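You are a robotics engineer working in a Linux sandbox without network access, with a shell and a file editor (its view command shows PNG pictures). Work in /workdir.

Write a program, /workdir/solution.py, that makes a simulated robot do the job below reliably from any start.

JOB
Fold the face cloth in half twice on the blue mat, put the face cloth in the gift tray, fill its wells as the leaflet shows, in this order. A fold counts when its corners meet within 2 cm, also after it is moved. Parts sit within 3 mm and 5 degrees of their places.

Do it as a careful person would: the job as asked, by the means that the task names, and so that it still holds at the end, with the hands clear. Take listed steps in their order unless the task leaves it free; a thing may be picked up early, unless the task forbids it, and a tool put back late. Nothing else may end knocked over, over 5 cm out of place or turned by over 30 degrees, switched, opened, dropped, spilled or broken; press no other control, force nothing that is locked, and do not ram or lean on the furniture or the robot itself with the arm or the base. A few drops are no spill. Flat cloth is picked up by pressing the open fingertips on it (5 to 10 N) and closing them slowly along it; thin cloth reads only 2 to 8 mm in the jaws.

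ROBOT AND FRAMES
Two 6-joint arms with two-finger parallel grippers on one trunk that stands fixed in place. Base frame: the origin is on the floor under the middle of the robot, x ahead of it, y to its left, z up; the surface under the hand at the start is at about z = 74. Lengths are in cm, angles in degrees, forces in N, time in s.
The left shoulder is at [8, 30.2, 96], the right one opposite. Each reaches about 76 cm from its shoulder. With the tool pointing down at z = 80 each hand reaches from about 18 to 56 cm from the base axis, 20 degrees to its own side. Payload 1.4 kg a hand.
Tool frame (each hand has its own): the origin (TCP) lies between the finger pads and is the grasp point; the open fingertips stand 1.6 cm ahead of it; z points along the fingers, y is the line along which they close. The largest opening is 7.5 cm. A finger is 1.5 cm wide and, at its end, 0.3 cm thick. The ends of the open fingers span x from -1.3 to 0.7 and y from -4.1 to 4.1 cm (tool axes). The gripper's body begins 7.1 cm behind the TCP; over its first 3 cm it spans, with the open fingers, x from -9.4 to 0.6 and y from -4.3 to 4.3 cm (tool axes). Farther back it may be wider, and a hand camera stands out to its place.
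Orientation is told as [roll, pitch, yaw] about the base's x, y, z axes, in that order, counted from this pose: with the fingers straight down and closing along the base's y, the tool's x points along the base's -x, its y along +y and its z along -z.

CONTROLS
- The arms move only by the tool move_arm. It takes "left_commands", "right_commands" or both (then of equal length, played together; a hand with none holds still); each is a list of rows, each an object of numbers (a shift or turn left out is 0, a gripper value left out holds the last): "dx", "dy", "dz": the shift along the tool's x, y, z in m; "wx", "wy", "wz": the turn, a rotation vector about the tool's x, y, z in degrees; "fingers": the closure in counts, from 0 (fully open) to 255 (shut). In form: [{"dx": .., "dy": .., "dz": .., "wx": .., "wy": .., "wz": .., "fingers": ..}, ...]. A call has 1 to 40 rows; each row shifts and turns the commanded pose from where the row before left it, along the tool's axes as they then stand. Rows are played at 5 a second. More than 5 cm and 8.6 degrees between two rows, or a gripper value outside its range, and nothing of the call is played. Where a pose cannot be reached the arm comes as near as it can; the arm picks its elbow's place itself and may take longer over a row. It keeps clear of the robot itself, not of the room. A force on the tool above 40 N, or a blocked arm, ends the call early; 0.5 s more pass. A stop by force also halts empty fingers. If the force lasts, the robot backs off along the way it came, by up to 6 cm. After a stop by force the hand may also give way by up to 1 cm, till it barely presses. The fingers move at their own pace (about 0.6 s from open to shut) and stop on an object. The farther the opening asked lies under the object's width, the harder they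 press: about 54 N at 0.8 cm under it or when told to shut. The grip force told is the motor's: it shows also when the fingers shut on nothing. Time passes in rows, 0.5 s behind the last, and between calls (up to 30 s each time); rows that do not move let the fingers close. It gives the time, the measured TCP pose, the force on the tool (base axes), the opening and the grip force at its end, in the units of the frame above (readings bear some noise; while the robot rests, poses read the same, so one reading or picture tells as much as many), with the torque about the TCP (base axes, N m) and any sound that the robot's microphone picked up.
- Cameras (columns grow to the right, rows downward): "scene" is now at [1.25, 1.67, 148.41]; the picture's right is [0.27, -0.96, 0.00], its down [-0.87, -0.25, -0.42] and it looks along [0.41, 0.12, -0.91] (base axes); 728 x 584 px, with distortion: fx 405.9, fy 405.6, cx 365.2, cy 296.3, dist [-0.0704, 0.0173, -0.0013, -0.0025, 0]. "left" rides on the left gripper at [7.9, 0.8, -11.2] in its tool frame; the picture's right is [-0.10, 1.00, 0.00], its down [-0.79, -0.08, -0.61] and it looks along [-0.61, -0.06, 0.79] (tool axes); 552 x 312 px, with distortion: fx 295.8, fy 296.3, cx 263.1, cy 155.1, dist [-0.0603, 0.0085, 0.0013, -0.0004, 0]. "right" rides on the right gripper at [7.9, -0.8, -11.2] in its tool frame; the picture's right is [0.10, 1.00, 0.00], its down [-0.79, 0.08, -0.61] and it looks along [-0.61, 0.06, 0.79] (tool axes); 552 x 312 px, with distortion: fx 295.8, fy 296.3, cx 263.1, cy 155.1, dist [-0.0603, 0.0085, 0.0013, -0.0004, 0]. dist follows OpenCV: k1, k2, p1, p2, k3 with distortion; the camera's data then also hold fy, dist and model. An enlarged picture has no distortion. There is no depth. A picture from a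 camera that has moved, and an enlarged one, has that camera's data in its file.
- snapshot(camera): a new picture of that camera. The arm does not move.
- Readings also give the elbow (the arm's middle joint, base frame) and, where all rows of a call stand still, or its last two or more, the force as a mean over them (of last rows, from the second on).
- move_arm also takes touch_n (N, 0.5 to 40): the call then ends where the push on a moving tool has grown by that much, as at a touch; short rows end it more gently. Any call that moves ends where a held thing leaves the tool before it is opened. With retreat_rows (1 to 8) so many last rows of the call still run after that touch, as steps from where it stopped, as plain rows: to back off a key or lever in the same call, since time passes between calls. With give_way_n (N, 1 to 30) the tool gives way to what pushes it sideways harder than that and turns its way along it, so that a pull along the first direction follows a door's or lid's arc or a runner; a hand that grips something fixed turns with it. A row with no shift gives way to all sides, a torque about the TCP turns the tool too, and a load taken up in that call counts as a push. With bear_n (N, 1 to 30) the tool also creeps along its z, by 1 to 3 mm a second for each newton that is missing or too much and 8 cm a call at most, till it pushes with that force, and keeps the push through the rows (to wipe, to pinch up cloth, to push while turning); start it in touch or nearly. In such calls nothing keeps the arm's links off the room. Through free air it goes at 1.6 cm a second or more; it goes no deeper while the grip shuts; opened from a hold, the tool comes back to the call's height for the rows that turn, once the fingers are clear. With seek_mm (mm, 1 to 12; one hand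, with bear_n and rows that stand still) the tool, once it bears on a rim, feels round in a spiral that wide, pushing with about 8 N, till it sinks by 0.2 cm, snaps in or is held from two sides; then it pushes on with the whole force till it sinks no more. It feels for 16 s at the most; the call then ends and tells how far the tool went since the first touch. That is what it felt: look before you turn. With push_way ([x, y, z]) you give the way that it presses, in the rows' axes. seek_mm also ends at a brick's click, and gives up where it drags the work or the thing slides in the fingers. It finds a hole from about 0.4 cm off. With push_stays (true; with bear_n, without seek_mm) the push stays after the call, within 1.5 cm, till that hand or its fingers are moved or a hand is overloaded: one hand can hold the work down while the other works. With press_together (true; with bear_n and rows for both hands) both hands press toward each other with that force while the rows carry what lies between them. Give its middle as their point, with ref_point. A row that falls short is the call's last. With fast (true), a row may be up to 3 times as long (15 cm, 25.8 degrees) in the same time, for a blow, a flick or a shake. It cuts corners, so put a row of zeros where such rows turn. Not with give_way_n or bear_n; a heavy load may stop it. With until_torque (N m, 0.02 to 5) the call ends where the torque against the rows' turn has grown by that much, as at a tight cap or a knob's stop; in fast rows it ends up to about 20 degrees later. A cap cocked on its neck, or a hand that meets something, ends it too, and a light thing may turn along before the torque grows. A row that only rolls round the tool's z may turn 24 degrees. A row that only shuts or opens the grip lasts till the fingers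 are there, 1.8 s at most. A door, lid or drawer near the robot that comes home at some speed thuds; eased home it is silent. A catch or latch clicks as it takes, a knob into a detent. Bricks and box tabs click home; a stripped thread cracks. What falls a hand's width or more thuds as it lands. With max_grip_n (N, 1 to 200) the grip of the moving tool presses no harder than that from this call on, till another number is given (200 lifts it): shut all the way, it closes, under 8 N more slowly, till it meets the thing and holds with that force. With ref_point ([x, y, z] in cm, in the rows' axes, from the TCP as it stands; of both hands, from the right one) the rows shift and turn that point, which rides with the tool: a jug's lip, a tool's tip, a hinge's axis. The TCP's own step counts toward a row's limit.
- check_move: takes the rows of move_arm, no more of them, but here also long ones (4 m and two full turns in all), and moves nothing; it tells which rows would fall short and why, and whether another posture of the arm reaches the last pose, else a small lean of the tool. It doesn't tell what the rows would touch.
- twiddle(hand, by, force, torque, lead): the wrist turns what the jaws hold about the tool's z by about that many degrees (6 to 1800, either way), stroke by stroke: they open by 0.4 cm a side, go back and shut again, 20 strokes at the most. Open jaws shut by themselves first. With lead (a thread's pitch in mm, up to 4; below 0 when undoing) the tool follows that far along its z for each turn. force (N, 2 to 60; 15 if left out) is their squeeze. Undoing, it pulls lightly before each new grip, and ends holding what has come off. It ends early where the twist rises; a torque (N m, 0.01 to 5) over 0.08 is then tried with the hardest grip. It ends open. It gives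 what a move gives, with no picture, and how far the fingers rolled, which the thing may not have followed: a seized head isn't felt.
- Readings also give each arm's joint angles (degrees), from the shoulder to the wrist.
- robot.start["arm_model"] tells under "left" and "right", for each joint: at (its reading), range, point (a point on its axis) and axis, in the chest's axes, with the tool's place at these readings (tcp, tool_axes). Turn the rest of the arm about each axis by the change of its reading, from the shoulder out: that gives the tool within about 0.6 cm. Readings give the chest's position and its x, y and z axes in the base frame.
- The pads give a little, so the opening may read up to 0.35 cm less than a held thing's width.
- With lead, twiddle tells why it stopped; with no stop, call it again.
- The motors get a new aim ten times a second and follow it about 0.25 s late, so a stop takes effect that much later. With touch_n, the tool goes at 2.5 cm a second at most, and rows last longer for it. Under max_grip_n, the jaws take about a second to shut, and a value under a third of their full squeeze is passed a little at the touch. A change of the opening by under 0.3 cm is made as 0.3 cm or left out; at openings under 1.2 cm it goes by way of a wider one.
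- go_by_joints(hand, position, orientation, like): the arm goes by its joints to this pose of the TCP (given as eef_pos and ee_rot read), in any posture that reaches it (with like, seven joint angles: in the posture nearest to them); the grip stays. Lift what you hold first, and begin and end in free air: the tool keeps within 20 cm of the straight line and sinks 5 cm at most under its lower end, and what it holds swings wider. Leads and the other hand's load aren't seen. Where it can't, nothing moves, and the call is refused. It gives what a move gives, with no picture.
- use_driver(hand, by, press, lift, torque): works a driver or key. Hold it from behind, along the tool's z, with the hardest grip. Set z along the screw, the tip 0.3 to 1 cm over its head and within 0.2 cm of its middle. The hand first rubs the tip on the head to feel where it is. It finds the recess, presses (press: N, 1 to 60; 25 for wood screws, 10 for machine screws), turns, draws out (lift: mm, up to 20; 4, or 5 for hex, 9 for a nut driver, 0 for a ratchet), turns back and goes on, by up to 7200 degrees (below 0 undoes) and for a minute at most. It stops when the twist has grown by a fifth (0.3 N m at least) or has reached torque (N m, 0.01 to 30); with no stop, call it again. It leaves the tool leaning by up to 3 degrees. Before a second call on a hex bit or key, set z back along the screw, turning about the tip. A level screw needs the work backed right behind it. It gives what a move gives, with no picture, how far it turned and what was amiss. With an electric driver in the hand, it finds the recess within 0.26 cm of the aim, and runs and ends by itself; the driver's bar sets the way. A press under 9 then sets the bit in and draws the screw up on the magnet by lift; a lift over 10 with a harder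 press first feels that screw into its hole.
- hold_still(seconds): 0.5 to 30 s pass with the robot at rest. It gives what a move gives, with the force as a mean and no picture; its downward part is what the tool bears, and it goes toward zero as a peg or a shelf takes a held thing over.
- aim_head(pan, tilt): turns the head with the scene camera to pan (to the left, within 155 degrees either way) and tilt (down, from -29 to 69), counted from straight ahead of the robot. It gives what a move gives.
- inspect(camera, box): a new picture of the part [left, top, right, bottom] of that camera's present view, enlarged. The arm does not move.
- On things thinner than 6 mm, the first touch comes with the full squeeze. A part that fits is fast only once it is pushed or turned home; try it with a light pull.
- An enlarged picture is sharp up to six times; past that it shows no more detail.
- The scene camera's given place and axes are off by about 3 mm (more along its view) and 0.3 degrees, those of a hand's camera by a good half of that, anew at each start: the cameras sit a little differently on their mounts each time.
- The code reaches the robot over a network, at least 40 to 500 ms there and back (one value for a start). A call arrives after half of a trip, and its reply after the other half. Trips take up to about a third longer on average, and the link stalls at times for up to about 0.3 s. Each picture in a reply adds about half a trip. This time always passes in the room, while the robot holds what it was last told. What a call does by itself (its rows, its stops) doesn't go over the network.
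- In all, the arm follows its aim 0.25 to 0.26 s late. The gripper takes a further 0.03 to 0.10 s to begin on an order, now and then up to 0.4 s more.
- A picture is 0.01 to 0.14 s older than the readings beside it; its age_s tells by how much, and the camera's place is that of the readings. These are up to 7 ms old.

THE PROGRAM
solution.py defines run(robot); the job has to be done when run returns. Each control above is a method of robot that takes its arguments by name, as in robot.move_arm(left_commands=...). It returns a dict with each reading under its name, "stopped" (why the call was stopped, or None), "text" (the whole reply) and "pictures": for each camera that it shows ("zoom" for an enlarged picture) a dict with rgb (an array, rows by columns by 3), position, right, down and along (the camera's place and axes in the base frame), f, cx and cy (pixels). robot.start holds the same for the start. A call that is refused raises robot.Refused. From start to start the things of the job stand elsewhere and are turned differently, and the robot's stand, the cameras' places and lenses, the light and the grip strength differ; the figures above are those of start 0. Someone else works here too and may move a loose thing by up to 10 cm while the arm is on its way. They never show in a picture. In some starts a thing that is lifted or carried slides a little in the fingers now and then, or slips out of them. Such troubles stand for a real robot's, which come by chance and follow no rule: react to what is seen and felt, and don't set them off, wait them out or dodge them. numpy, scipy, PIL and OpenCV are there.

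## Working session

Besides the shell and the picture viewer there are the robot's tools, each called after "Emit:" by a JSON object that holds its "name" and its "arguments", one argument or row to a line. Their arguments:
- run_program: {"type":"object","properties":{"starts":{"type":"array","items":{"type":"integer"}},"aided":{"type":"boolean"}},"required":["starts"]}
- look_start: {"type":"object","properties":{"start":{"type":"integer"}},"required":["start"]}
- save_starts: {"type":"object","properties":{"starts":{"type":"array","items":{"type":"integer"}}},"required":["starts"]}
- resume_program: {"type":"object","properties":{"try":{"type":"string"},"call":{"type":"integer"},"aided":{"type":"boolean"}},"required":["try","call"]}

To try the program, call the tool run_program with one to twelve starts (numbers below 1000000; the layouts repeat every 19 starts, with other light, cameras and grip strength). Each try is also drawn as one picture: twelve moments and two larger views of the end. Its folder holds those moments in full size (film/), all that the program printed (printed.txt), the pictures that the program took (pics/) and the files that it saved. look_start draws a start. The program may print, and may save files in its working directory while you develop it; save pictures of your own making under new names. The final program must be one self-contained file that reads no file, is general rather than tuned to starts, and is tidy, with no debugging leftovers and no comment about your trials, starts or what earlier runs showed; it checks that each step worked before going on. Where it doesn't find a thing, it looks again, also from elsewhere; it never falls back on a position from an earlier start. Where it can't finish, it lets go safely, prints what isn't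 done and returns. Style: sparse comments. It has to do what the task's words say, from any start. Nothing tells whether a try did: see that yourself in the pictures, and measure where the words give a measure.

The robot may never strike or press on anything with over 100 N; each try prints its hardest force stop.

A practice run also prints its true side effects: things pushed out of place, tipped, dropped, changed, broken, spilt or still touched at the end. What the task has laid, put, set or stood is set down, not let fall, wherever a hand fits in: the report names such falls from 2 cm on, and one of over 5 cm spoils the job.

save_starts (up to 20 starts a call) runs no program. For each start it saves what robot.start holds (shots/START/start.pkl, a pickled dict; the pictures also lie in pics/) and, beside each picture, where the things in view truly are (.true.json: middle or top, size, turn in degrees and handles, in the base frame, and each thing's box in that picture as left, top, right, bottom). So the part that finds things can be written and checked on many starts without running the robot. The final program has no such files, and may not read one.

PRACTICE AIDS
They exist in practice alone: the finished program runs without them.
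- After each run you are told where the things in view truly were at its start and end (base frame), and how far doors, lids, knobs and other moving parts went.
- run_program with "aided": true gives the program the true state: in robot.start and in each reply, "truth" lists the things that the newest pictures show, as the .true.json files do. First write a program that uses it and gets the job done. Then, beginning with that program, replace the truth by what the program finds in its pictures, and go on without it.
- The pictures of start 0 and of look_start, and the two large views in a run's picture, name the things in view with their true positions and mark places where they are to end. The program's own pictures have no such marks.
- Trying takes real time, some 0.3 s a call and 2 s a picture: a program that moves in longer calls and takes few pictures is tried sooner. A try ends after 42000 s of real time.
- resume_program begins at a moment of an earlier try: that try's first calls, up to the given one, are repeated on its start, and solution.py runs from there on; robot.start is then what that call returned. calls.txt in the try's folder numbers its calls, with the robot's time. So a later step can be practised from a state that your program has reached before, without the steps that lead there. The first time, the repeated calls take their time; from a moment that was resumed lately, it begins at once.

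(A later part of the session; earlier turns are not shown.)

```bash
cd /workdir; cat src/f_goods.py src/g_clothsee.py src/h_room.py
```

```text
class Good:
    """A thing to be packed: its edges and the colours of its skin, about its middle, with z up."""

    def __init__(self, name, size, handle, cue, rests):
        self.name, self.size, self.handle, self.cue = name, np.array(size, float), handle, cue
        self.round = size[0] == size[1]
        self.rests = [from_rotvec(r) for r in rests]
        self.edges, self.skin = [], []

    def rim(self, radius, z, below, above):
        """A ring between two faces, each given by the slope of its normal."""
        for a in np.linspace(0, 360, int(14 * radius), endpoint=False):
            normals = [way(a) * np.cos(np.radians(s)) + UP * np.sin(np.radians(s)) for s in (below, above)]
            self.edges.append((way(a) * radius + UP * z, way(a + 90), *normals, np.zeros(3)))

    def barrel(self, radius, low, high, colours):
        for a in range(0, 360, 15):
            for z in np.linspace(low, high, int((high - low) / 0.6) + 2)[1:-1]:
                self.edges.append((way(a) * radius + UP * z, UP, way(a - 7.5), way(a + 7.5), np.ones(3)))
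                if a % 30 == 0:
                    self.skin.append((way(a) * radius + UP * z, way(a), colours))

    def disc(self, radius, z, colours):
        for p in np.vstack([circle(0.8 * radius, n=12), circle(0.4 * radius, n=6)]):
            self.skin.append((at(p, z), UP * np.sign(z), colours))

    def line(self, a, b, one, other):
        a, b = np.array(a, float), np.array(b, float)
        n = int(dist(a, b) / 0.5)
        self.edges += [(a + (b - a) * (i + 0.5) / n, unit(b - a), one, other, np.zeros(3)) for i in range(n)]

    def block(self, half, lift, colours):
        axes, half = np.eye(3), np.array(half, float)
        for i in range(3):
            u, v, w = (axes[(i + k) % 3] for k in range(3))
            for s in (-1, 1):
                for t in (-1, 1):
                    mid = (s * v + t * w) * half + UP * lift
                    self.line(mid - u * (half - 0.2), mid + u * (half - 0.2), s * v, t * w)
                for a in np.linspace(-1, 1, int(half @ v / 0.45) + 1):
                    for b in np.linspace(-1, 1, int(half @ w / 0.45) + 1):
                        p = s * u * half + (a * v + b * w) * (half - 0.4) + UP * lift
                        self.skin.append((p, s * u, colours(p, s * u)))

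    def done(self):
        self.points, self.tangents, self.one, self.other, smooth = np.array(self.edges, np.float32).swapaxes(0, 1)
        self.smooth = smooth[:, 0] > 0
        self.spots, self.normals = (np.array([s[k] for s in self.skin], np.float32) for k in (0, 1))
        self.paints = {c: np.array([s[2] == c for s in self.skin]) for c in {s[2] for s in self.skin} if c}
        self.hull = np.vstack([self.points[~self.smooth], self.spots])
        self.corners = self.hull[np.unique((self.hull @ grid(*[(-1, -0.4, 0, 0.4, 1)] * 3).T).argmax(0))]
        return self

    def extent(self, direction):
        """Its size along one of its own axes, or across a round one."""
        return self.size[np.argmax(np.abs(direction))]

    def levelled(self, R):
        """The nearest axes with which it lies still on a level top."""
        up = R[:, np.argmax(abs(R[2]))]
        if self.round:
            up = R[:, 2] if abs(R[2, 2]) > 0.7 else unit(UP - R[:, 2] * R[2, 2])
        up = up * np.sign(up[2])
        return turn(np.cross(up, UP), np.degrees(np.arccos(min(up[2], 1)))) @ R


def make_goods():
    """The goods, in the leaflet's order."""
    upright, on_side, over = (0, 0, 0), (90, 0, 0), (180, 0, 0)
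    tin = Good('tin', (4.6, 4.6, 2.8), 0.85, 'white cream', (upright, on_side, over))
    tin.rim(2.21, 1.37, 0, 90), tin.rim(2.18, -1.37, -90, 0)
    tin.barrel(2.21, -1.4, 1.4, ''), tin.disc(2.1, 1.4, 'white cream'), tin.disc(2.1, -1.4, '')

    fizzer = Good('fizzer', (3.8, 3.8, 3.2), 0.65, 'cyan', (upright, on_side))
    fizzer.rim(1.83, 1.11, 0, 80), fizzer.rim(1.84, -1.54, -90, 0)
    fizzer.barrel(1.85, -1.6, 1.2, 'cyan'), fizzer.disc(1.6, 1.45, 'cyan white'), fizzer.disc(1.7, -1.6, 'cyan white')

    bottle = Good('bottle', (3.2, 3.2, 7.6), 0.0, 'amber', (upright, on_side))
    bottle.rim(1.56, -3.75, -90, 0), bottle.rim(1.56, 1.12, 0, 25), bottle.rim(0.96, 3.77, 0, 90), bottle.rim(0.96, 2.28, 0, 0)
    bottle.barrel(1.57, -3.8, 1.2, 'amber cream'), bottle.barrel(0.94, 2.3, 3.8, 'black')
    bottle.disc(0.95, 3.8, 'black'), bottle.disc(1.5, -3.8, 'amber')
    bottle.skin += [(way(a) * 1.45 + UP * z, way(a) + 0.4 * UP, 'amber') for a in range(0, 360, 20) for z in (0.8, 1.3)]

    soap = Good('soap', (6.4, 2.4, 4.6), 0.8, 'purple', (upright, on_side, (0, 90, 0)))
    soap.block((3.14, 1.14, 2.22), 0, lambda p, n: 'cream white' if abs(p[0]) < 1.7 else 'purple')
    for x in (-1.77, 1.77):
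        for s in (-1, 1):
            soap.line((x, s * 1.2, -2.2), (x, s * 1.2, 2.2), [0, s, 0], [0, s, 0])
            soap.line((x, -1.1, s * 2.3), (x, 1.1, s * 2.3), s * UP, s * UP)

    brush = Good('brush', (7.2, 2.6, 3.5), 0.3, 'bristles', (upright, on_side, over))
    brush.block((3.5, 1.25, 1.06), -0.58, lambda p, n: '' if n[2] > 0 else 'brown wood')
    brush.skin += [((0.745 * i, 0.72 * j, 1.75), UP, 'tips') for i in range(-4, 5) for j in (-1, 0, 1)]
    brush.skin += [((0.75 * i, 0.6 * j, 1.2), unit([0, j, 0.3]), 'bristles') for i in range(-4, 5) for j in (-1, 1)]
    return [g.done() for g in (tin, fizzer, bottle, brush, soap)]


class Sight:
    """A picture made ready for matching the goods; nothing shows below the floor."""

    def __init__(self, view, mat, near, hidden=None, floor=0.0, sharpest=22.0):
        scale = view.f[0] / dist(view.pos, near)
        self.view = view.scaled(min(1.0, sharpest / scale))
        self.scale = min(scale, sharpest)
        self.open = np.ones((self.view.h, self.view.w), np.float32)
        if hidden is not None:
            self.open -= cv2.resize(hidden, (self.view.w, self.view.h), interpolation=cv2.INTER_NEAREST)
        self.open[[0, -1]] = self.open[:, [0, -1]] = 0
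        self.floor = floor
        self.maps = colour_shares(self.view, mat)
        light = cv2.GaussianBlur(np.log(self.view.rgb.astype(np.float32) + 25), (0, 0), 0.9)
        gy, gx = np.gradient(light, axis=(0, 1))
        power = (gx * gx + gy * gy).sum(-1) + 0.035 ** 2
        self.maps['slant'] = np.dstack([(gx * gx - gy * gy).sum(-1) / power, 2 * (gx * gy).sum(-1) / power])
        grey = light.mean(-1)
        spots = self.soften(grey, 0.1) - self.soften(grey, 0.35)
        self.maps['tips'] = np.clip(spots / 0.12, -0.5, 1) * np.minimum(1, self.get('white cream', 0) + 0.3)
        self.maps['bristles'] = np.clip(self.soften(np.minimum(abs(spots), 0.15), 0.4) / 0.1, 0, 1) ** 2

    def soften(self, image, blur):
        return cv2.GaussianBlur(image, (0, 0), max(0.3, blur * self.scale))

    def get(self, names, blur):
        if (names, blur) not in self.maps:
            image = sum(self.maps[n] for n in names.split())
            if names == 'tips':
                image = ndi.maximum_filter(image, 1 + 2 * int(2.2 * blur * self.scale))
            image = self.soften(image, blur)
            self.maps[names, blur] = image * np.hypot(1, 0.75 * blur * self.scale) if names == 'slant' else np.minimum(image, 1)
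        return self.maps[names, blur]

    def match(self, good, places, axes, blur):
        """How well the edges and the colours agree, for each of these poses."""
        axes, places = np.asarray(axes, np.float32), np.asarray(places, np.float32)[:, None]
        eye = (self.view.pos.astype(np.float32) - places) @ axes
        back = axes.swapaxes(1, 2)
        a, b = (((eye - good.points) * n).sum(-1) > 0 for n in (good.one, good.other))
        points, spots = good.points @ back + places, good.spots @ back + places
        px = self.view.project(points)
        t = self.view.project(points + 0.1 * good.tangents @ back) - px
        weight = np.where(good.smooth, a ^ b, a | b) * sample(self.open, px) * (points[..., 2] > self.floor)
        slant = sample(self.get('slant', blur), px)
        agree = -(slant[..., 0] * (t[..., 0] ** 2 - t[..., 1] ** 2) + slant[..., 1] * 2 * t[..., 0] * t[..., 1])
        agree = np.tanh(1.5 * agree / ((t * t).sum(-1) + 0.1))
        edges = (agree * weight).sum(1) / (weight.sum(1) + 3)
        px = self.view.project(spots)
        facing = np.clip(((eye - good.spots) * good.normals).sum(-1) / np.linalg.norm(eye, axis=-1), 0, 0.5)
        facing, total, count = facing * sample(self.open, px) * (spots[..., 2] > self.floor), 0, 0
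        for paint, which in good.paints.items():
            seen = facing[:, which].sum(1) + 1.5
            total += (sample(self.get(paint, blur / 2), px[:, which]) * facing[:, which]).sum(1) / seen
            count += 1 - 1.5 / seen
        return edges, (total + 0.05) / (count + 0.2)

    def score(self, good, places, axes, blur):
        edges, colours = self.match(good, places, axes, blur)
        return edges + 0.6 * colours


def climb(score, x, spread, blurs, count=160):
    """Finds the best x nearby: random trials, drawn ever closer round the best ones."""
    dice, x, spread = np.random.default_rng(0), np.array(x, float), np.array(spread, float)
    shape = np.diag(spread ** 2)
    for blur in blurs:
        trials = np.vstack([x, dice.multivariate_normal(x, shape, count)])
        best = trials[np.argsort(-score(trials, blur))[:count // 8]]
        weights = np.linspace(1, 0.2, len(best))
        shape = 0.3 * shape + 0.7 * np.cov((best - x).T, aweights=weights) + 0.25 * np.outer(best[0] - x, best[0] - x)
        x = np.average(best, 0, weights)
    return x, float(score(x[None], blurs[-1])[0])


class Found:
    """A good as it was seen."""

    def __init__(self, good, p, R, score=0.0):
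        self.good, self.p, self.R, self.score = good, p, R, score

    def solid(self):
        return self.good.hull @ self.R.T + self.p


def free_fit(sight, found, axes, spread, blurs):
    """The pose nearby that fits best, shifted along and turned about these axes by about that spread."""
    def poses(x):
        x = x * spread
        return found.p + x[:, :3] @ axes.T, from_rotvec(x[:, 3:] @ axes.T) @ found.R

    def score(x, blur):
        return sight.score(found.good, *poses(x), blur) - 0.01 * (np.sqrt(1 + dot(x, x)) - 1)
    x, value = climb(score, np.zeros(6), np.ones(6), blurs)
    return Found(found.good, *(a[0] for a in poses(x[None])), value)


class Ground:
    """How high above the mat the things are on which a good may lie."""
    CELL, LOW = 0.1, np.array([0.0, -70.0])

    def __init__(self, board, tray, cloth_packed):
        compartment = tray.HEIGHT + 0.4 if cloth_packed else tray.FLOOR
        parts = [(board, board.OUTLINE, board.HEIGHT), (tray, tray.OUTLINE, tray.HEIGHT), (tray, tray.INLAY, tray.FOAM),
                 (tray, rectangle((9.5, 9.5), tray.COMPARTMENT[:2]), compartment)]
        self.exact = np.zeros((1700, 900), np.float32)
        for thing, outline, height in parts + [(tray, well, tray.FLOOR) for well in tray.WELLS.values()]:
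            cv2.fillConvexPoly(self.exact, self.cells(thing.world(at(outline, 0))), height)
        self.least, self.most = cv2.erode(self.exact, np.ones((7, 7))), cv2.dilate(self.exact, np.ones((7, 7)))

    def cells(self, points):
        return np.round((points[..., :2] - self.LOW) / self.CELL).clip(0, [899, 1699]).astype(np.int32)

    def under(self, points, heights):
        cells = self.cells(points)
        return heights[cells[..., 1], cells[..., 0]]

    def rest(self, good, rest, x):
        """Poses from rows of (x, y, yaw, two tilts), let down on the ground, and how unlikely each is."""
        places, axes, tilt = at(x[:, :2], MAT_Z), from_rotvec(x[:, 2:3] * UP) @ rest, at(x[:, 3:], 0)
        low = self.under(places, self.least)
        uneven = self.under(good.hull @ axes.swapaxes(1, 2) + places[:, None], self.most).max(1) > low
        axes = from_rotvec(tilt * uneven[:, None]) @ axes
        hull = good.hull @ axes.swapaxes(1, 2)
        heights = self.under(hull + places[:, None], self.exact)
        on_low = low - hull[..., 2].min(1)
        on_high = np.where(heights > low[:, None], heights - hull[..., 2], 0).max(1)
        gap = np.minimum(abs(on_low - on_high), np.linalg.norm(tilt, axis=1) / 10 + (on_high > on_low))
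        gap *= uneven & (self.under(places, self.most) == low)
        places[:, 2] += np.maximum(on_low, on_high)
        return places, axes, 0.08 * gap + (1e-3 if good.round else 3e-3) * np.linalg.norm(tilt, axis=1)


def settle_fit(sight, good, rest, x, ground, spread, blurs):
    def score(x, blur):
        places, axes, odd = ground.rest(good, rest, x)
        return sight.score(good, places, axes, blur) - odd - 0.06 * (rest[2, 2] < 0.9)
    x, value = climb(score, x, spread, blurs)
    places, axes, _ = ground.rest(good, rest, x[None])
    return Found(good, places[0], axes[0], value)


def refit(sight, found, ground, spread, blurs):
    rest = found.good.levelled(found.R)
    return settle_fit(sight, found.good, rest, np.r_[found.p[:2], 0, to_rotvec(found.R @ rest.T)[:2]], ground, spread, blurs)


def seek_good(sight, good, ground, area):
    """The likeliest pose of a good within that outline."""
    cue = sight.get(good.cue, 0.9) - 0.7 * sight.get(good.cue, 3.0)
    rows, cols = np.nonzero((cue == ndi.maximum_filter(cue, int(3 * sight.scale))) & (cue > 0.03) & (sight.open > 0))
    peaks = sight.view.on_level(np.c_[cols, rows], MAT_Z + 2.8)[np.argsort(-cue[rows, cols])]
    seeds, steps = [], np.arange(-1.8, 1.9, 0.6)
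    for peak in peaks[outside_by(area, peaks) < 0][:5]:
        for k, rest in enumerate(good.rests):
            upright = abs(rest[2, 2]) > 0.9
            yaws = [0] if good.round and upright else np.arange(0, 180 if good.name == 'soap' or upright else 360, 15)
            x = grid(peak[0] + steps, peak[1] + steps, yaws, [0], [0])
            value = sight.score(good, *ground.rest(good, rest, x)[:2], 0.3)
            seeds.append((value.max(), k, x[value.argmax()]))
    seeds.sort(key=lambda seed: -seed[0])
    seeds = [seed for seed in seeds if seed[1] == 0][:2] + [seed for seed in seeds if seed[1] > 0][:3]
    found = [settle_fit(sight, good, good.rests[k], x, ground, (0.4, 0.4, 7, 10, 10), (0.25, 0.2, 0.15, 0.12, 0.08, 0.08))
             for _, k, x in seeds]
    return max(found, key=lambda one: one.score, default=None)


CLOTH_SIDE = 27.6
CLOTH_TOP = MAT_Z + 0.6


def cloth_and_mat(view, mat):
    """For each pixel, how likely it shows cloth, and the mat; in deep shade the two differ by hue alone."""
    shares = colour_shares(view, mat)
    rgb = cv2.GaussianBlur(view.rgb, (0, 0), 1.2) + 4.0
    warmth = np.log(rgb[..., 0] / rgb[..., 1] * mat[1] / mat[0])
    shade = rgb[..., 1] < 0.75 * exposed_like(view, mat)[1]
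    cloth = shares['cream'] + shares['purple'] + shares['white'] + 0.5 * shares['wood']
    return np.maximum(cloth, shade & (warmth > 0.16)), np.maximum(shares['mat'], shade & (warmth < 0.07))


def cloth_mask(view, mat, area, on_wood):
    """The largest patch of cloth within that area of the picture."""
    cloth = sum(map(colour_shares(view, mat).get, ('cream', 'purple', 'white'))) if on_wood else cloth_and_mat(view, mat)[0]
    mask = ndi.binary_opening((cloth > 0.4) & (area > 0)).astype(np.uint8)
    slit = cv2.getStructuringElement(cv2.MORPH_ELLIPSE, (1 + 2 * int(0.7 * view.f[0] / (view.pos[2] - MAT_Z)),) * 2)
    patches, count = ndi.label(cv2.morphologyEx(mask, cv2.MORPH_CLOSE, slit))
    if not count:
        return np.zeros_like(area)
    best = 1 + ndi.sum(cloth, patches, np.arange(1, count + 1)).argmax()
    return ndi.binary_fill_holes(patches == best).astype(np.uint8)


def outline_of(view, mask, levels=(CLOTH_TOP,), gap=0.2):
    """The outline, anticlockwise and evenly spaced, of a slab that fills the mask on each of these levels."""
    rows, cols = np.nonzero(mask[::4, ::4])
    if len(rows) < 20:
        return np.zeros((0, 2))
    seen = view.on_level(4 * np.c_[cols, rows], levels[0])[:, :2]
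    cell, low = 0.08, seen.min(0) - 2
    x, y = np.meshgrid(*(np.arange(a, min(b, a + 60), cell) for a, b in zip(low, seen.max(0) + 2)))
    plan = np.min([sample(mask * 255, view.project(at(np.dstack([x, y]), z))) for z in levels], 0)
    contours = cv2.findContours((plan > 127).astype(np.uint8), cv2.RETR_EXTERNAL, cv2.CHAIN_APPROX_NONE)[0]
    if not contours or max(map(len, contours)) < 60:
        return np.zeros((0, 2))
    points = ndi.gaussian_filter1d(low + cell * max(contours, key=len)[:, 0], 1, axis=0, mode='wrap')
    if cv2.contourArea(points.astype(np.float32), True) < 0:
        points = points[::-1]
    run = np.r_[0, np.cumsum(np.linalg.norm(np.diff(points, axis=0), axis=1))]
    return np.stack([np.interp(np.arange(0, run[-1], gap), run, c) for c in points.T], -1)


def edge_offsets(view, cloth, mat, ends, out, z, span=3.0):
    """How far out from the line between these ends the cloth meets the mat, at each end; None where too little shows."""
    runs, steps = np.linspace(0.03, 0.97, 48), np.arange(-span, span, 0.05)
    px = view.project(at(ends[0] + runs[:, None, None] * (ends[1] - ends[0]) + steps[:, None] * out[:2], z))
    inside, outside = (ndi.uniform_filter1d(sample(share.astype(np.float32), px), 12, axis=1) for share in (cloth, mat))
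    score = np.minimum(inside[:, :-16], outside[:, 16:]) + 0.2 * (inside[:, :-16] - inside[:, 16:] - abs(inside[:, 8:-8] - 0.5))
    seen = score.max(1) > 0.65
    runs, offsets = runs[seen], steps[8:-8][score.argmax(1)][seen]
    if len(runs) < 12 or np.ptp(runs) < 0.4:
        return None
    return least_squares(lambda x: x[0] + (x[1] - x[0]) * runs - offsets, [np.median(offsets)] * 2, loss='cauchy', f_scale=0.15).x


def fit_line(points):
    """A point on the best line, its direction (as the points run), and the points' scatter."""
    mean = points.mean(0)
    _, s, vt = np.linalg.svd(points - mean, full_matrices=False)
    return mean, vt[0] * np.sign(vt[0] @ (points[-1] - points[0])), s[1] / np.sqrt(len(points))


def crossing(one, other):
    return one[0] + one[1] * np.linalg.lstsq(np.c_[one[1], -other[1]], other[0] - one[0], rcond=None)[0][0]


class Corner:
    """A corner of an outline: its place, the headings of its two sides, and how far it is from a crisp right angle."""

    def __init__(self, outline, i, reach=17):
        ring = np.roll(outline, -i, 0)
        ahead, behind = fit_line(ring[2:reach]), fit_line(ring[-2:-reach:-1])
        self.p, self.run = crossing(ahead, behind), 0.2 * i
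        self.ahead, self.behind = heading(ahead[1]), heading(behind[1])
        self.angle = (self.behind - self.ahead) % 360
        self.blunt = np.linalg.norm(ring[np.arange(-4, 5)] - self.p, axis=1).min()
        self.flaw = abs(self.angle - 88) / 30 + self.blunt / 0.3 + (ahead[2] + behind[2]) / 0.15


def corners_of(outline):
    if len(outline) < 60:
        return []
    before, after = outline - np.roll(outline, 8, 0), np.roll(outline, -8, 0) - outline
    bend = np.degrees(np.arctan2(before[:, 0] * after[:, 1] - before[:, 1] * after[:, 0], (before * after).sum(1)))
    peaks = np.nonzero((bend > 45) & (bend == ndi.maximum_filter1d(bend, 13, mode='wrap')))[0]
    return sorted((Corner(outline, i) for i in peaks), key=lambda c: c.flaw)


def quad_of(outline, ahead):
    """The near right, far right, far left and near left corners of a nearly square-cornered outline, or None."""
    if len(outline) < 100:
        return None
    ahead += wrap(cv2.minAreaRect(outline.astype(np.float32))[2] - ahead, 90)
    sides = []
    for out in ahead + np.array([-90, 0, 90, 180]):
        depth, across = outline @ way(out)[:2], outline @ way(out + 90)[:2]
        middle = abs(across - (across.max() + across.min()) / 2) < 0.38 * np.ptp(across)
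        side = middle & (depth > (depth.max() + depth.min()) / 2)
        if side.sum() < 10:
            return None
        sides.append(fit_line(outline[side]))
    if max(side[2] for side in sides) > 0.8:
        return None
    return np.array([crossing(sides[k - 1], sides[k]) for k in range(4)])


FINGERTIP = np.array([-0.1, 0.0, 1.6])
CAMERA = np.array([7.9, 0.0, -11.2])
# Along a finger: z, the least and the greatest x, and the thickness.
FINGER = np.array([[-7.2, -9.0, 0.7, 2.6], [-4.3, -7.0, 0.7, 2.6], [-1.2, -2.6, 0.5, 0.8], [1.65, -0.6, 0.35, 0.35]])


def finger_solids(opening):
    """The two fingers and the gripper's body in tool axes, each as the corners of a convex solid."""
    finger = np.vstack([grid((low, high), (opening / 2, opening / 2 + thick), [z]) for z, low, high, thick in FINGER])
    return [finger, finger * [1, -1, 1], grid((-9.4, 0.8), (-4.4, 4.4), (-6.3, -8.0))]


def finger_points(opening):
    levels = np.array([1.65, 0.8, 0, -1.2, -2.3, -3.3, -4.3, -5.7, -7.2])
    slices = zip(levels, *(np.interp(levels, FINGER[:, 0], FINGER[:, k]) for k in (1, 2, 3)))
    finger = np.vstack([grid(np.linspace(low, high, 2 + int((high - low) / 1.6)), (opening / 2, opening / 2 + thick), [z])
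                        for z, low, high, thick in slices])
    return np.vstack([finger, finger * [1, -1, 1]])


def hand_balls():
    """The rest of the hand as rows of x, y, z and radius."""
    body = grid(np.linspace(-8.2, -0.6, 5), np.linspace(-3.1, 3.1, 4), [-8.3], [1.6])
    return np.vstack([body, [[-4.4, 0, -12.5, 5.0], [-4.4, 0, -16.6, 4.5], [4.0, 0, -12.5, 2.0], [8.0, 0, -11.8, 2.4]]])


def outline_round(points):
    flat = np.asarray(points, np.float32)[:, :2].copy()
    return cv2.approxPolyDP(cv2.convexHull(flat), 0.08, True)[:, 0].astype(float)


class Room:
    """What stands on and round the table, as upright prisms."""
    BALLS = hand_balls()

    def __init__(self):
        self.prisms = {}
        self.put('stand', [at(rectangle((20, 42), (-3.5, 0)), 89.5)])

    def put(self, name, solids):
        self.prisms[name] = [(outline_round(solid), solid[:, 2].max()) for solid in solids]

    def gap(self, points, radii=0.0, but=(), far=4.0):
        """How far, up to far, each set of points or balls is from the nearest thing."""
        gaps, radii = np.full(points.shape[:-1], far), np.broadcast_to(radii, points.shape[:-1])
        for name, prisms in self.prisms.items():
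            for outline, top in prisms if name not in but else ():
                reach = (radii + far)[..., None]
                near = ((points < at(outline.max(0), top) + reach) & (points > at(outline.min(0), 0) - reach)).all(-1)
                apart = np.maximum(outside_by(outline, points[near]), points[near][:, 2] - top) - radii[near]
                gaps[near] = np.minimum(gaps[near], apart)
        return gaps.min(-1)

    def clearance(self, hand, p, R, opening, but=(), load=None):
        """The gap between the arm, with the tool at each of these poses, and the things."""
        def placed(points):
            return points @ R.swapaxes(-1, -2) + p[..., None, :]
        _, _, elbow, knuckle, _, _ = hand.kin.chain(p, R)[1]
        arm = np.stack([knuckle, 0.75 * knuckle + 0.25 * elbow, 0.5 * (knuckle + elbow)], -2)
        balls = np.concatenate([placed(self.BALLS[:, :3]), arm], -2)
        radii = np.r_[self.BALLS[:, 3], 5.0, 4.5, 4.5]
        fingers = finger_points(opening)
        gaps = [self.gap(balls, radii, but) - 0.4, self.gap(placed(fingers), 0.0, but),
                (balls[..., 2] - radii).min(-1) - MAT_Z - 0.4, placed(fingers[fingers[:, 2] < -3])[..., 2].min(-1) - MAT_Z]
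        return np.min(gaps + ([] if load is None else [self.gap(placed(load), 0.0, but), placed(load)[..., 2].min(-1) - MAT_Z]), 0)

    def ease(self, hand, p, R, opening, but=(), load=None):
        """The lesser of that gap and the room left in the joints, at six degrees to the cm."""
        ease = np.atleast_1d(hand.margin(p, R) / 6)
        p, R, fit = p.reshape(-1, 3), R.reshape(-1, 3, 3), ease.reshape(-1)
        reached = np.nonzero(fit > 0)[0]
        for some in np.array_split(reached, 1 + len(reached) // 500) if len(reached) else ():
            fit[some] = np.minimum(fit[some], self.clearance(hand, p[some], R[some], opening, but, load))
        return fit.reshape(ease.shape)
```

```bash
cd /workdir; cat src/i_worker.py src/z_run.py
```

```text
class Worker(Body):
    """The robot at the table: what it has seen there, and its ways between the things."""
    PARKED = {'left': (102, 33, 99, 0, 0, 0), 'right': (-35, 24, 98, 0, 0, 0)}
    GAZES = ((24, 58), (50, 62), (-8, 62))

    def __init__(self, robot):
        super().__init__(robot)
        self.room = Room()
        self.gaze = self.view = self.mat = self.mat_front = self.mat_area = self.back = None
        self.tray = self.board = self.ground = None
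        self.goods, self.found, self.packed, self.cloth_packed = make_goods(), {}, [], False

    def raised(self, hand, pose, z):
        """That pose, lifted to at least z and drawn in as far as the arm needs for it."""
        polar = hand.kin.polar(*pose)
        if polar[2] >= z:
            return pose
        x = grid(np.arange(0, 12, 1.5), np.arange(0, 31, 10))
        x = x[np.argsort(x[:, 0] + x[:, 1] / 5)]
        polar[2] = z
        p, R = hand.kin.pose(polar - x[:, :1] * [0, 1, 0, 0, 0, 0] - x[:, 1:] * [0, 0, 0, 0, 0, 1])
        best = np.minimum(hand.margin(p, R), 2.5).argmax()
        return p[best], R[best]

    def route(self, hand, p, R):
        """The way up, and the way round and down to this pose, just high enough to clear everything."""
        hand.resync()
        load, enough = (None, 1.5) if hand.load is None else (hand.load.points, 1.1)
        for z in np.arange(MAT_Z + 3, MAT_Z + 27, 1.5 if load is None else 0.6):
            start, goal = self.raised(hand, hand.aim, z), self.raised(hand, (p, R), z)
            gaps = self.room.clearance(hand, *hand.kin.arc(start, goal, 48), hand.opening, (), load)
            if gaps.min() > enough or gaps.min() > min(gaps[0], gaps[-1]) - 0.2 and z > MAT_Z + 12:
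                break
        count = 1 + int(max(dist(start[0], goal[0]) / 6, np.linalg.norm(to_rotvec(start[1].T @ goal[1])) / 22,
                            abs(hand.kin.polar(*start)[3] - hand.kin.polar(*goal)[3]) / 22))
        return [start] * (start is not hand.aim), list(zip(*hand.kin.arc(start, goal, count))) + [(p, R)] * int(goal[0][2] > p[2] + 0.01)

    def travel(self, hand, p, R):
        up, onward = self.route(hand, p, R)
        if up:
            self.move({hand: up})
            self.settle([hand], 0.4, 1)
        self.move({hand: onward}, step=4.3 if hand.load is None else 3.1)

    def parked(self, hand):
        return dist(hand.p, hand.kin.pose(self.PARKED[hand.name])[0]) < 3

    def park(self, *hands):
        paths = {hand: sum(self.route(hand, *hand.kin.pose(self.PARKED[hand.name])), [])
                 for hand in hands or self.hands if not self.parked(hand)}
        if paths:
            length = max(map(len, paths.values()))
            self.move({hand: path + path[-1:] * (length - len(path)) for hand, path in paths.items()})

    def turn_head(self, gaze):
        if gaze != self.gaze:
            self.robot.aim_head(pan=gaze[0], tilt=gaze[1])
            self.gaze, self.view = gaze, self.snap()

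    def find_mat(self):
        self.turn_head(self.GAZES[0])
        self.mat = mat_colour(self.view, cover(self.view, [at(rectangle((18, 35), (42, 20)), MAT_Z)]))
        blue = colour_shares(self.view, self.mat)['mat']
        strip = grid(np.arange(20.5, 40, 0.25), np.arange(-5, 45, 1.0), [MAT_Z]).reshape(-1, 50, 3)
        rows = sample(blue, self.view.project(strip)).mean(1)
        self.mat_front = strip[np.argmax(rows > 0.6 * rows.max()), 0, 0]
        patches = ndi.label(ndi.binary_opening(blue > 0.5, iterations=2))[0]
        largest = patches == 1 + np.bincount(patches.ravel(), minlength=2)[1:].argmax()
        self.mat_area = outline_round(self.view.on_level(np.argwhere(largest)[::7, ::-1], MAT_Z))

    def spot_wooden(self, kind, known, hiding=()):
        """The tray or the board, where it was known to be or anywhere in view; None if it is not made out."""
        for guess, enough in [(copy.copy(known), 0.6)] * (known is not None) + [(None, 0.5)]:
            thing = guess or search_wooden(self.snap(), kind)
            view = self.zoom(self.view, thing.box(), 10)
            if fit_wooden(view, thing, (10, 6, 4, 3, 2), self.arms_in(view) | cover(view, hiding)) > enough:
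                return thing

    def find_wooden(self, kind, known):
        for gaze in self.GAZES:
            self.turn_head(gaze)
            thing = self.spot_wooden(kind, known)
            if thing:
                break
        self.turn_head(self.GAZES[0])
        if not thing:
            raise Mishap('the %s is not to be seen' % kind.__name__.lower())
        return thing

    def find_tray(self):
        self.note_tray(self.find_wooden(Tray, self.tray))

    def tray_moved(self, hiding=()):
        """Looks, as far as the arms and these solids let it be seen, whether the tray is still in its place."""
        tray = self.spot_wooden(Tray, self.tray, hiding)
        if tray and dist(tray.box(), self.tray.box()).max() > 0.7:
            self.hold_still(2)
            self.note_tray(self.spot_wooden(Tray, tray, hiding) or tray)
            return True
        return False

    def note_tray(self, tray):
        self.tray = tray
        self.room.put('tray', tray.solids())
        self.room.put('cloth', self.cloth_solid())
        for name in self.packed:
            self.place(self.seated(self.found[name].good))
        self.back = max(59.0, tray.box()[:, 0].max() + 2)
        self.room.put('leaflet', [at(rectangle((15, 45), (self.back + 15 + step / 3, 10)), MAT_Z + step + 6) for step in range(0, 25, 6)])

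    def cloth_solid(self):
        return [self.tray.world(grid((-14.7, 1.7), (-8.2, 8.2), (0.5, 4.0)))] * self.cloth_packed

    def seated(self, good):
        return Found(good, self.tray.well(good.name) + UP * good.size[2] / 2, turn(UP, self.tray.pose[2] + 90))

    def place(self, found):
        self.found[found.good.name] = found
        self.room.put(found.good.name, [found.solid()])

    def others(self, good):
        return [found.solid() for found in self.found.values() if found.good is not good]

    def sight(self, view, near, hiding=(), floor=0.0):
        return Sight(view, self.mat, near, self.arms_in(view) | cover(view, hiding), floor)

    def follow_goods(self):
        """Fits the loose goods anew where they were, and forgets those that have gone."""
        known = [found for name, found in self.found.items() if name not in self.packed]
        if known:
            points = np.vstack([found.solid() for found in known])
            sight = self.sight(self.zoom(self.view, points, 12), points.mean(0))
        for before in known:
            found = refit(sight, before, self.ground, (0.3, 0.3, 3, 3, 3), (0.2, 0.15, 0.1, 0.08, 0.08))
            self.place(found)
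            if found.score < max(0.7, 0.8 * before.score):
                del self.found[found.good.name], self.room.prisms[found.good.name]

    def seek_goods(self):
        """Searches the mat, part by part, for the goods whose places are not known."""
        best = {}
        for gaze, y in product(self.GAZES, (52, 14, -22)):
            lost = [good for good in self.goods if good.name not in self.found]
            if not lost:
                break
            self.turn_head(gaze)
            area = rectangle((23, 26), (37, y))
            view = self.zoom(self.view, [at(area, MAT_Z), at(area, MAT_Z + 6)])
            sight = self.sight(view, at((37, y), MAT_Z), self.others(None))
            for good in lost:
                options = [best.get(good), seek_good(sight, good, self.ground, area)]
                best[good] = found = max(filter(None, options), key=lambda one: one.score, default=None)
                if found and found.score > (1.03 if y > 0 else 0.75):
                    self.place(found)
        self.turn_head(self.GAZES[0])

    def survey(self):
        self.find_tray()
        self.board = self.find_wooden(Board, self.board)
        self.room.put('board', [self.board.box()])
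        self.ground = Ground(self.board, self.tray, self.cloth_packed)
        self.follow_goods()
        self.seek_goods()

    def fingers_in(self, view, hand):
        return cover(view, [solid @ hand.R.T + hand.p for solid in finger_solids(hand.opening)], 4)

    def arms_in(self, view):
        """A mask of the arms in a picture of the scene camera."""
        cube, solids = grid((-1, 1), (-1, 1), (-1, 1)), []
        for hand in self.hands:
            joints = hand.kin.chain(hand.p, hand.R)[1][1:5]
            solids += [np.vstack([a + 4.5 * cube, b + 4.5 * cube]) for a, b in zip(joints, joints[1:])]
            parts = finger_solids(hand.opening) + [CAMERA + 2 * cube, hand.kin.wrist + UP * 3 + 4.5 * cube]
            parts += [] if hand.load is None else [hand.load.points]
            solids += [part @ hand.R.T + hand.p for part in parts]
        return cover(view, solids, 2)

    def view_tray(self, hand):
        """Looks at the tray with the wrist turned three ways, and more if a look fails."""
        x = grid(np.arange(-180, 180, 15), np.arange(-10, 41, 10), (-20, 0, 20), (22, 26, 30, 34), (2, 8))
        R = grip_axes(*x[:, :3].T)
        gaze = R @ unit([-0.55, 0, 0.84])
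        p = self.tray.world(x[:, 4:] * [1, 0, 0]) - gaze * x[:, 3:4] - R @ CAMERA
        fit = np.nonzero((p[:, 2] > MAT_Z + 9) & (self.room.ease(hand, p, R, 7.5) > 1.9))[0]
        roll = hand.kin.chain(p[fit], R[fit])[0][:, 5]
        cost = x[fit, 3] / 8 + 3 * gaze[fit, 2] + abs(x[fit, 2]) / 60 - x[fit, 4] / 12
        for tried, wanted in enumerate((-70, 0, 70, 35, -35)):
            if len(hand.looks) >= 3 or tried - len(hand.looks) > 1 or not len(fit):
                break
            best = fit[np.argmin(cost + abs(roll - wanted) / 20)]
            self.travel(hand, p[best], R[best])
            view = self.snap(hand)
            placed = place_camera(view, self.tray, self.fingers_in(view, hand), (6.0, 2.0) if len(hand.looks) < 2 else (2.0, 0.7))
            if placed:
                hand.learn(view.shifted(placed[0]), placed[1])
        self.park(hand)

    def calibrate(self, hand):
        """Learns an arm's errors; looks taken while the tray was moved are thrown away."""
        for _ in range(3):
            before = self.tray.box()
            self.view_tray(hand)
            self.find_tray()
            if dist(before, self.tray.box()).max() < 0.4 and len(hand.looks) > 1:
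                return
            hand.forget()
        raise Mishap('the %s camera does not make out the tray' % hand.name)

    def get_ready(self):
        self.park()
        self.find_mat()
        self.survey()
        for hand in self.hands:
            self.calibrate(hand)


def run(robot):
    worker = Worker(robot)
    folder, packer = Folder(worker), Packer(worker)
    try:
        worker.get_ready()
        folder.fold_and_pack()
        packer.fill_wells()
        print('The cloth is folded and in the tray, and the wells are filled.')
    except (Mishap, robot.Refused) as mishap:
        left = ['first fold', 'second fold', 'cloth into the tray'][folder.done:]
        left += ['%s into its well' % good.name for good in worker.goods if good.name not in worker.packed]
        print('Stopped, as %s. Not done: %s.' % (mishap, ', '.join(left)))
        for tidy in (packer.put_away, packer.back_off):
            with suppress(Mishap, robot.Refused):
                tidy()
```

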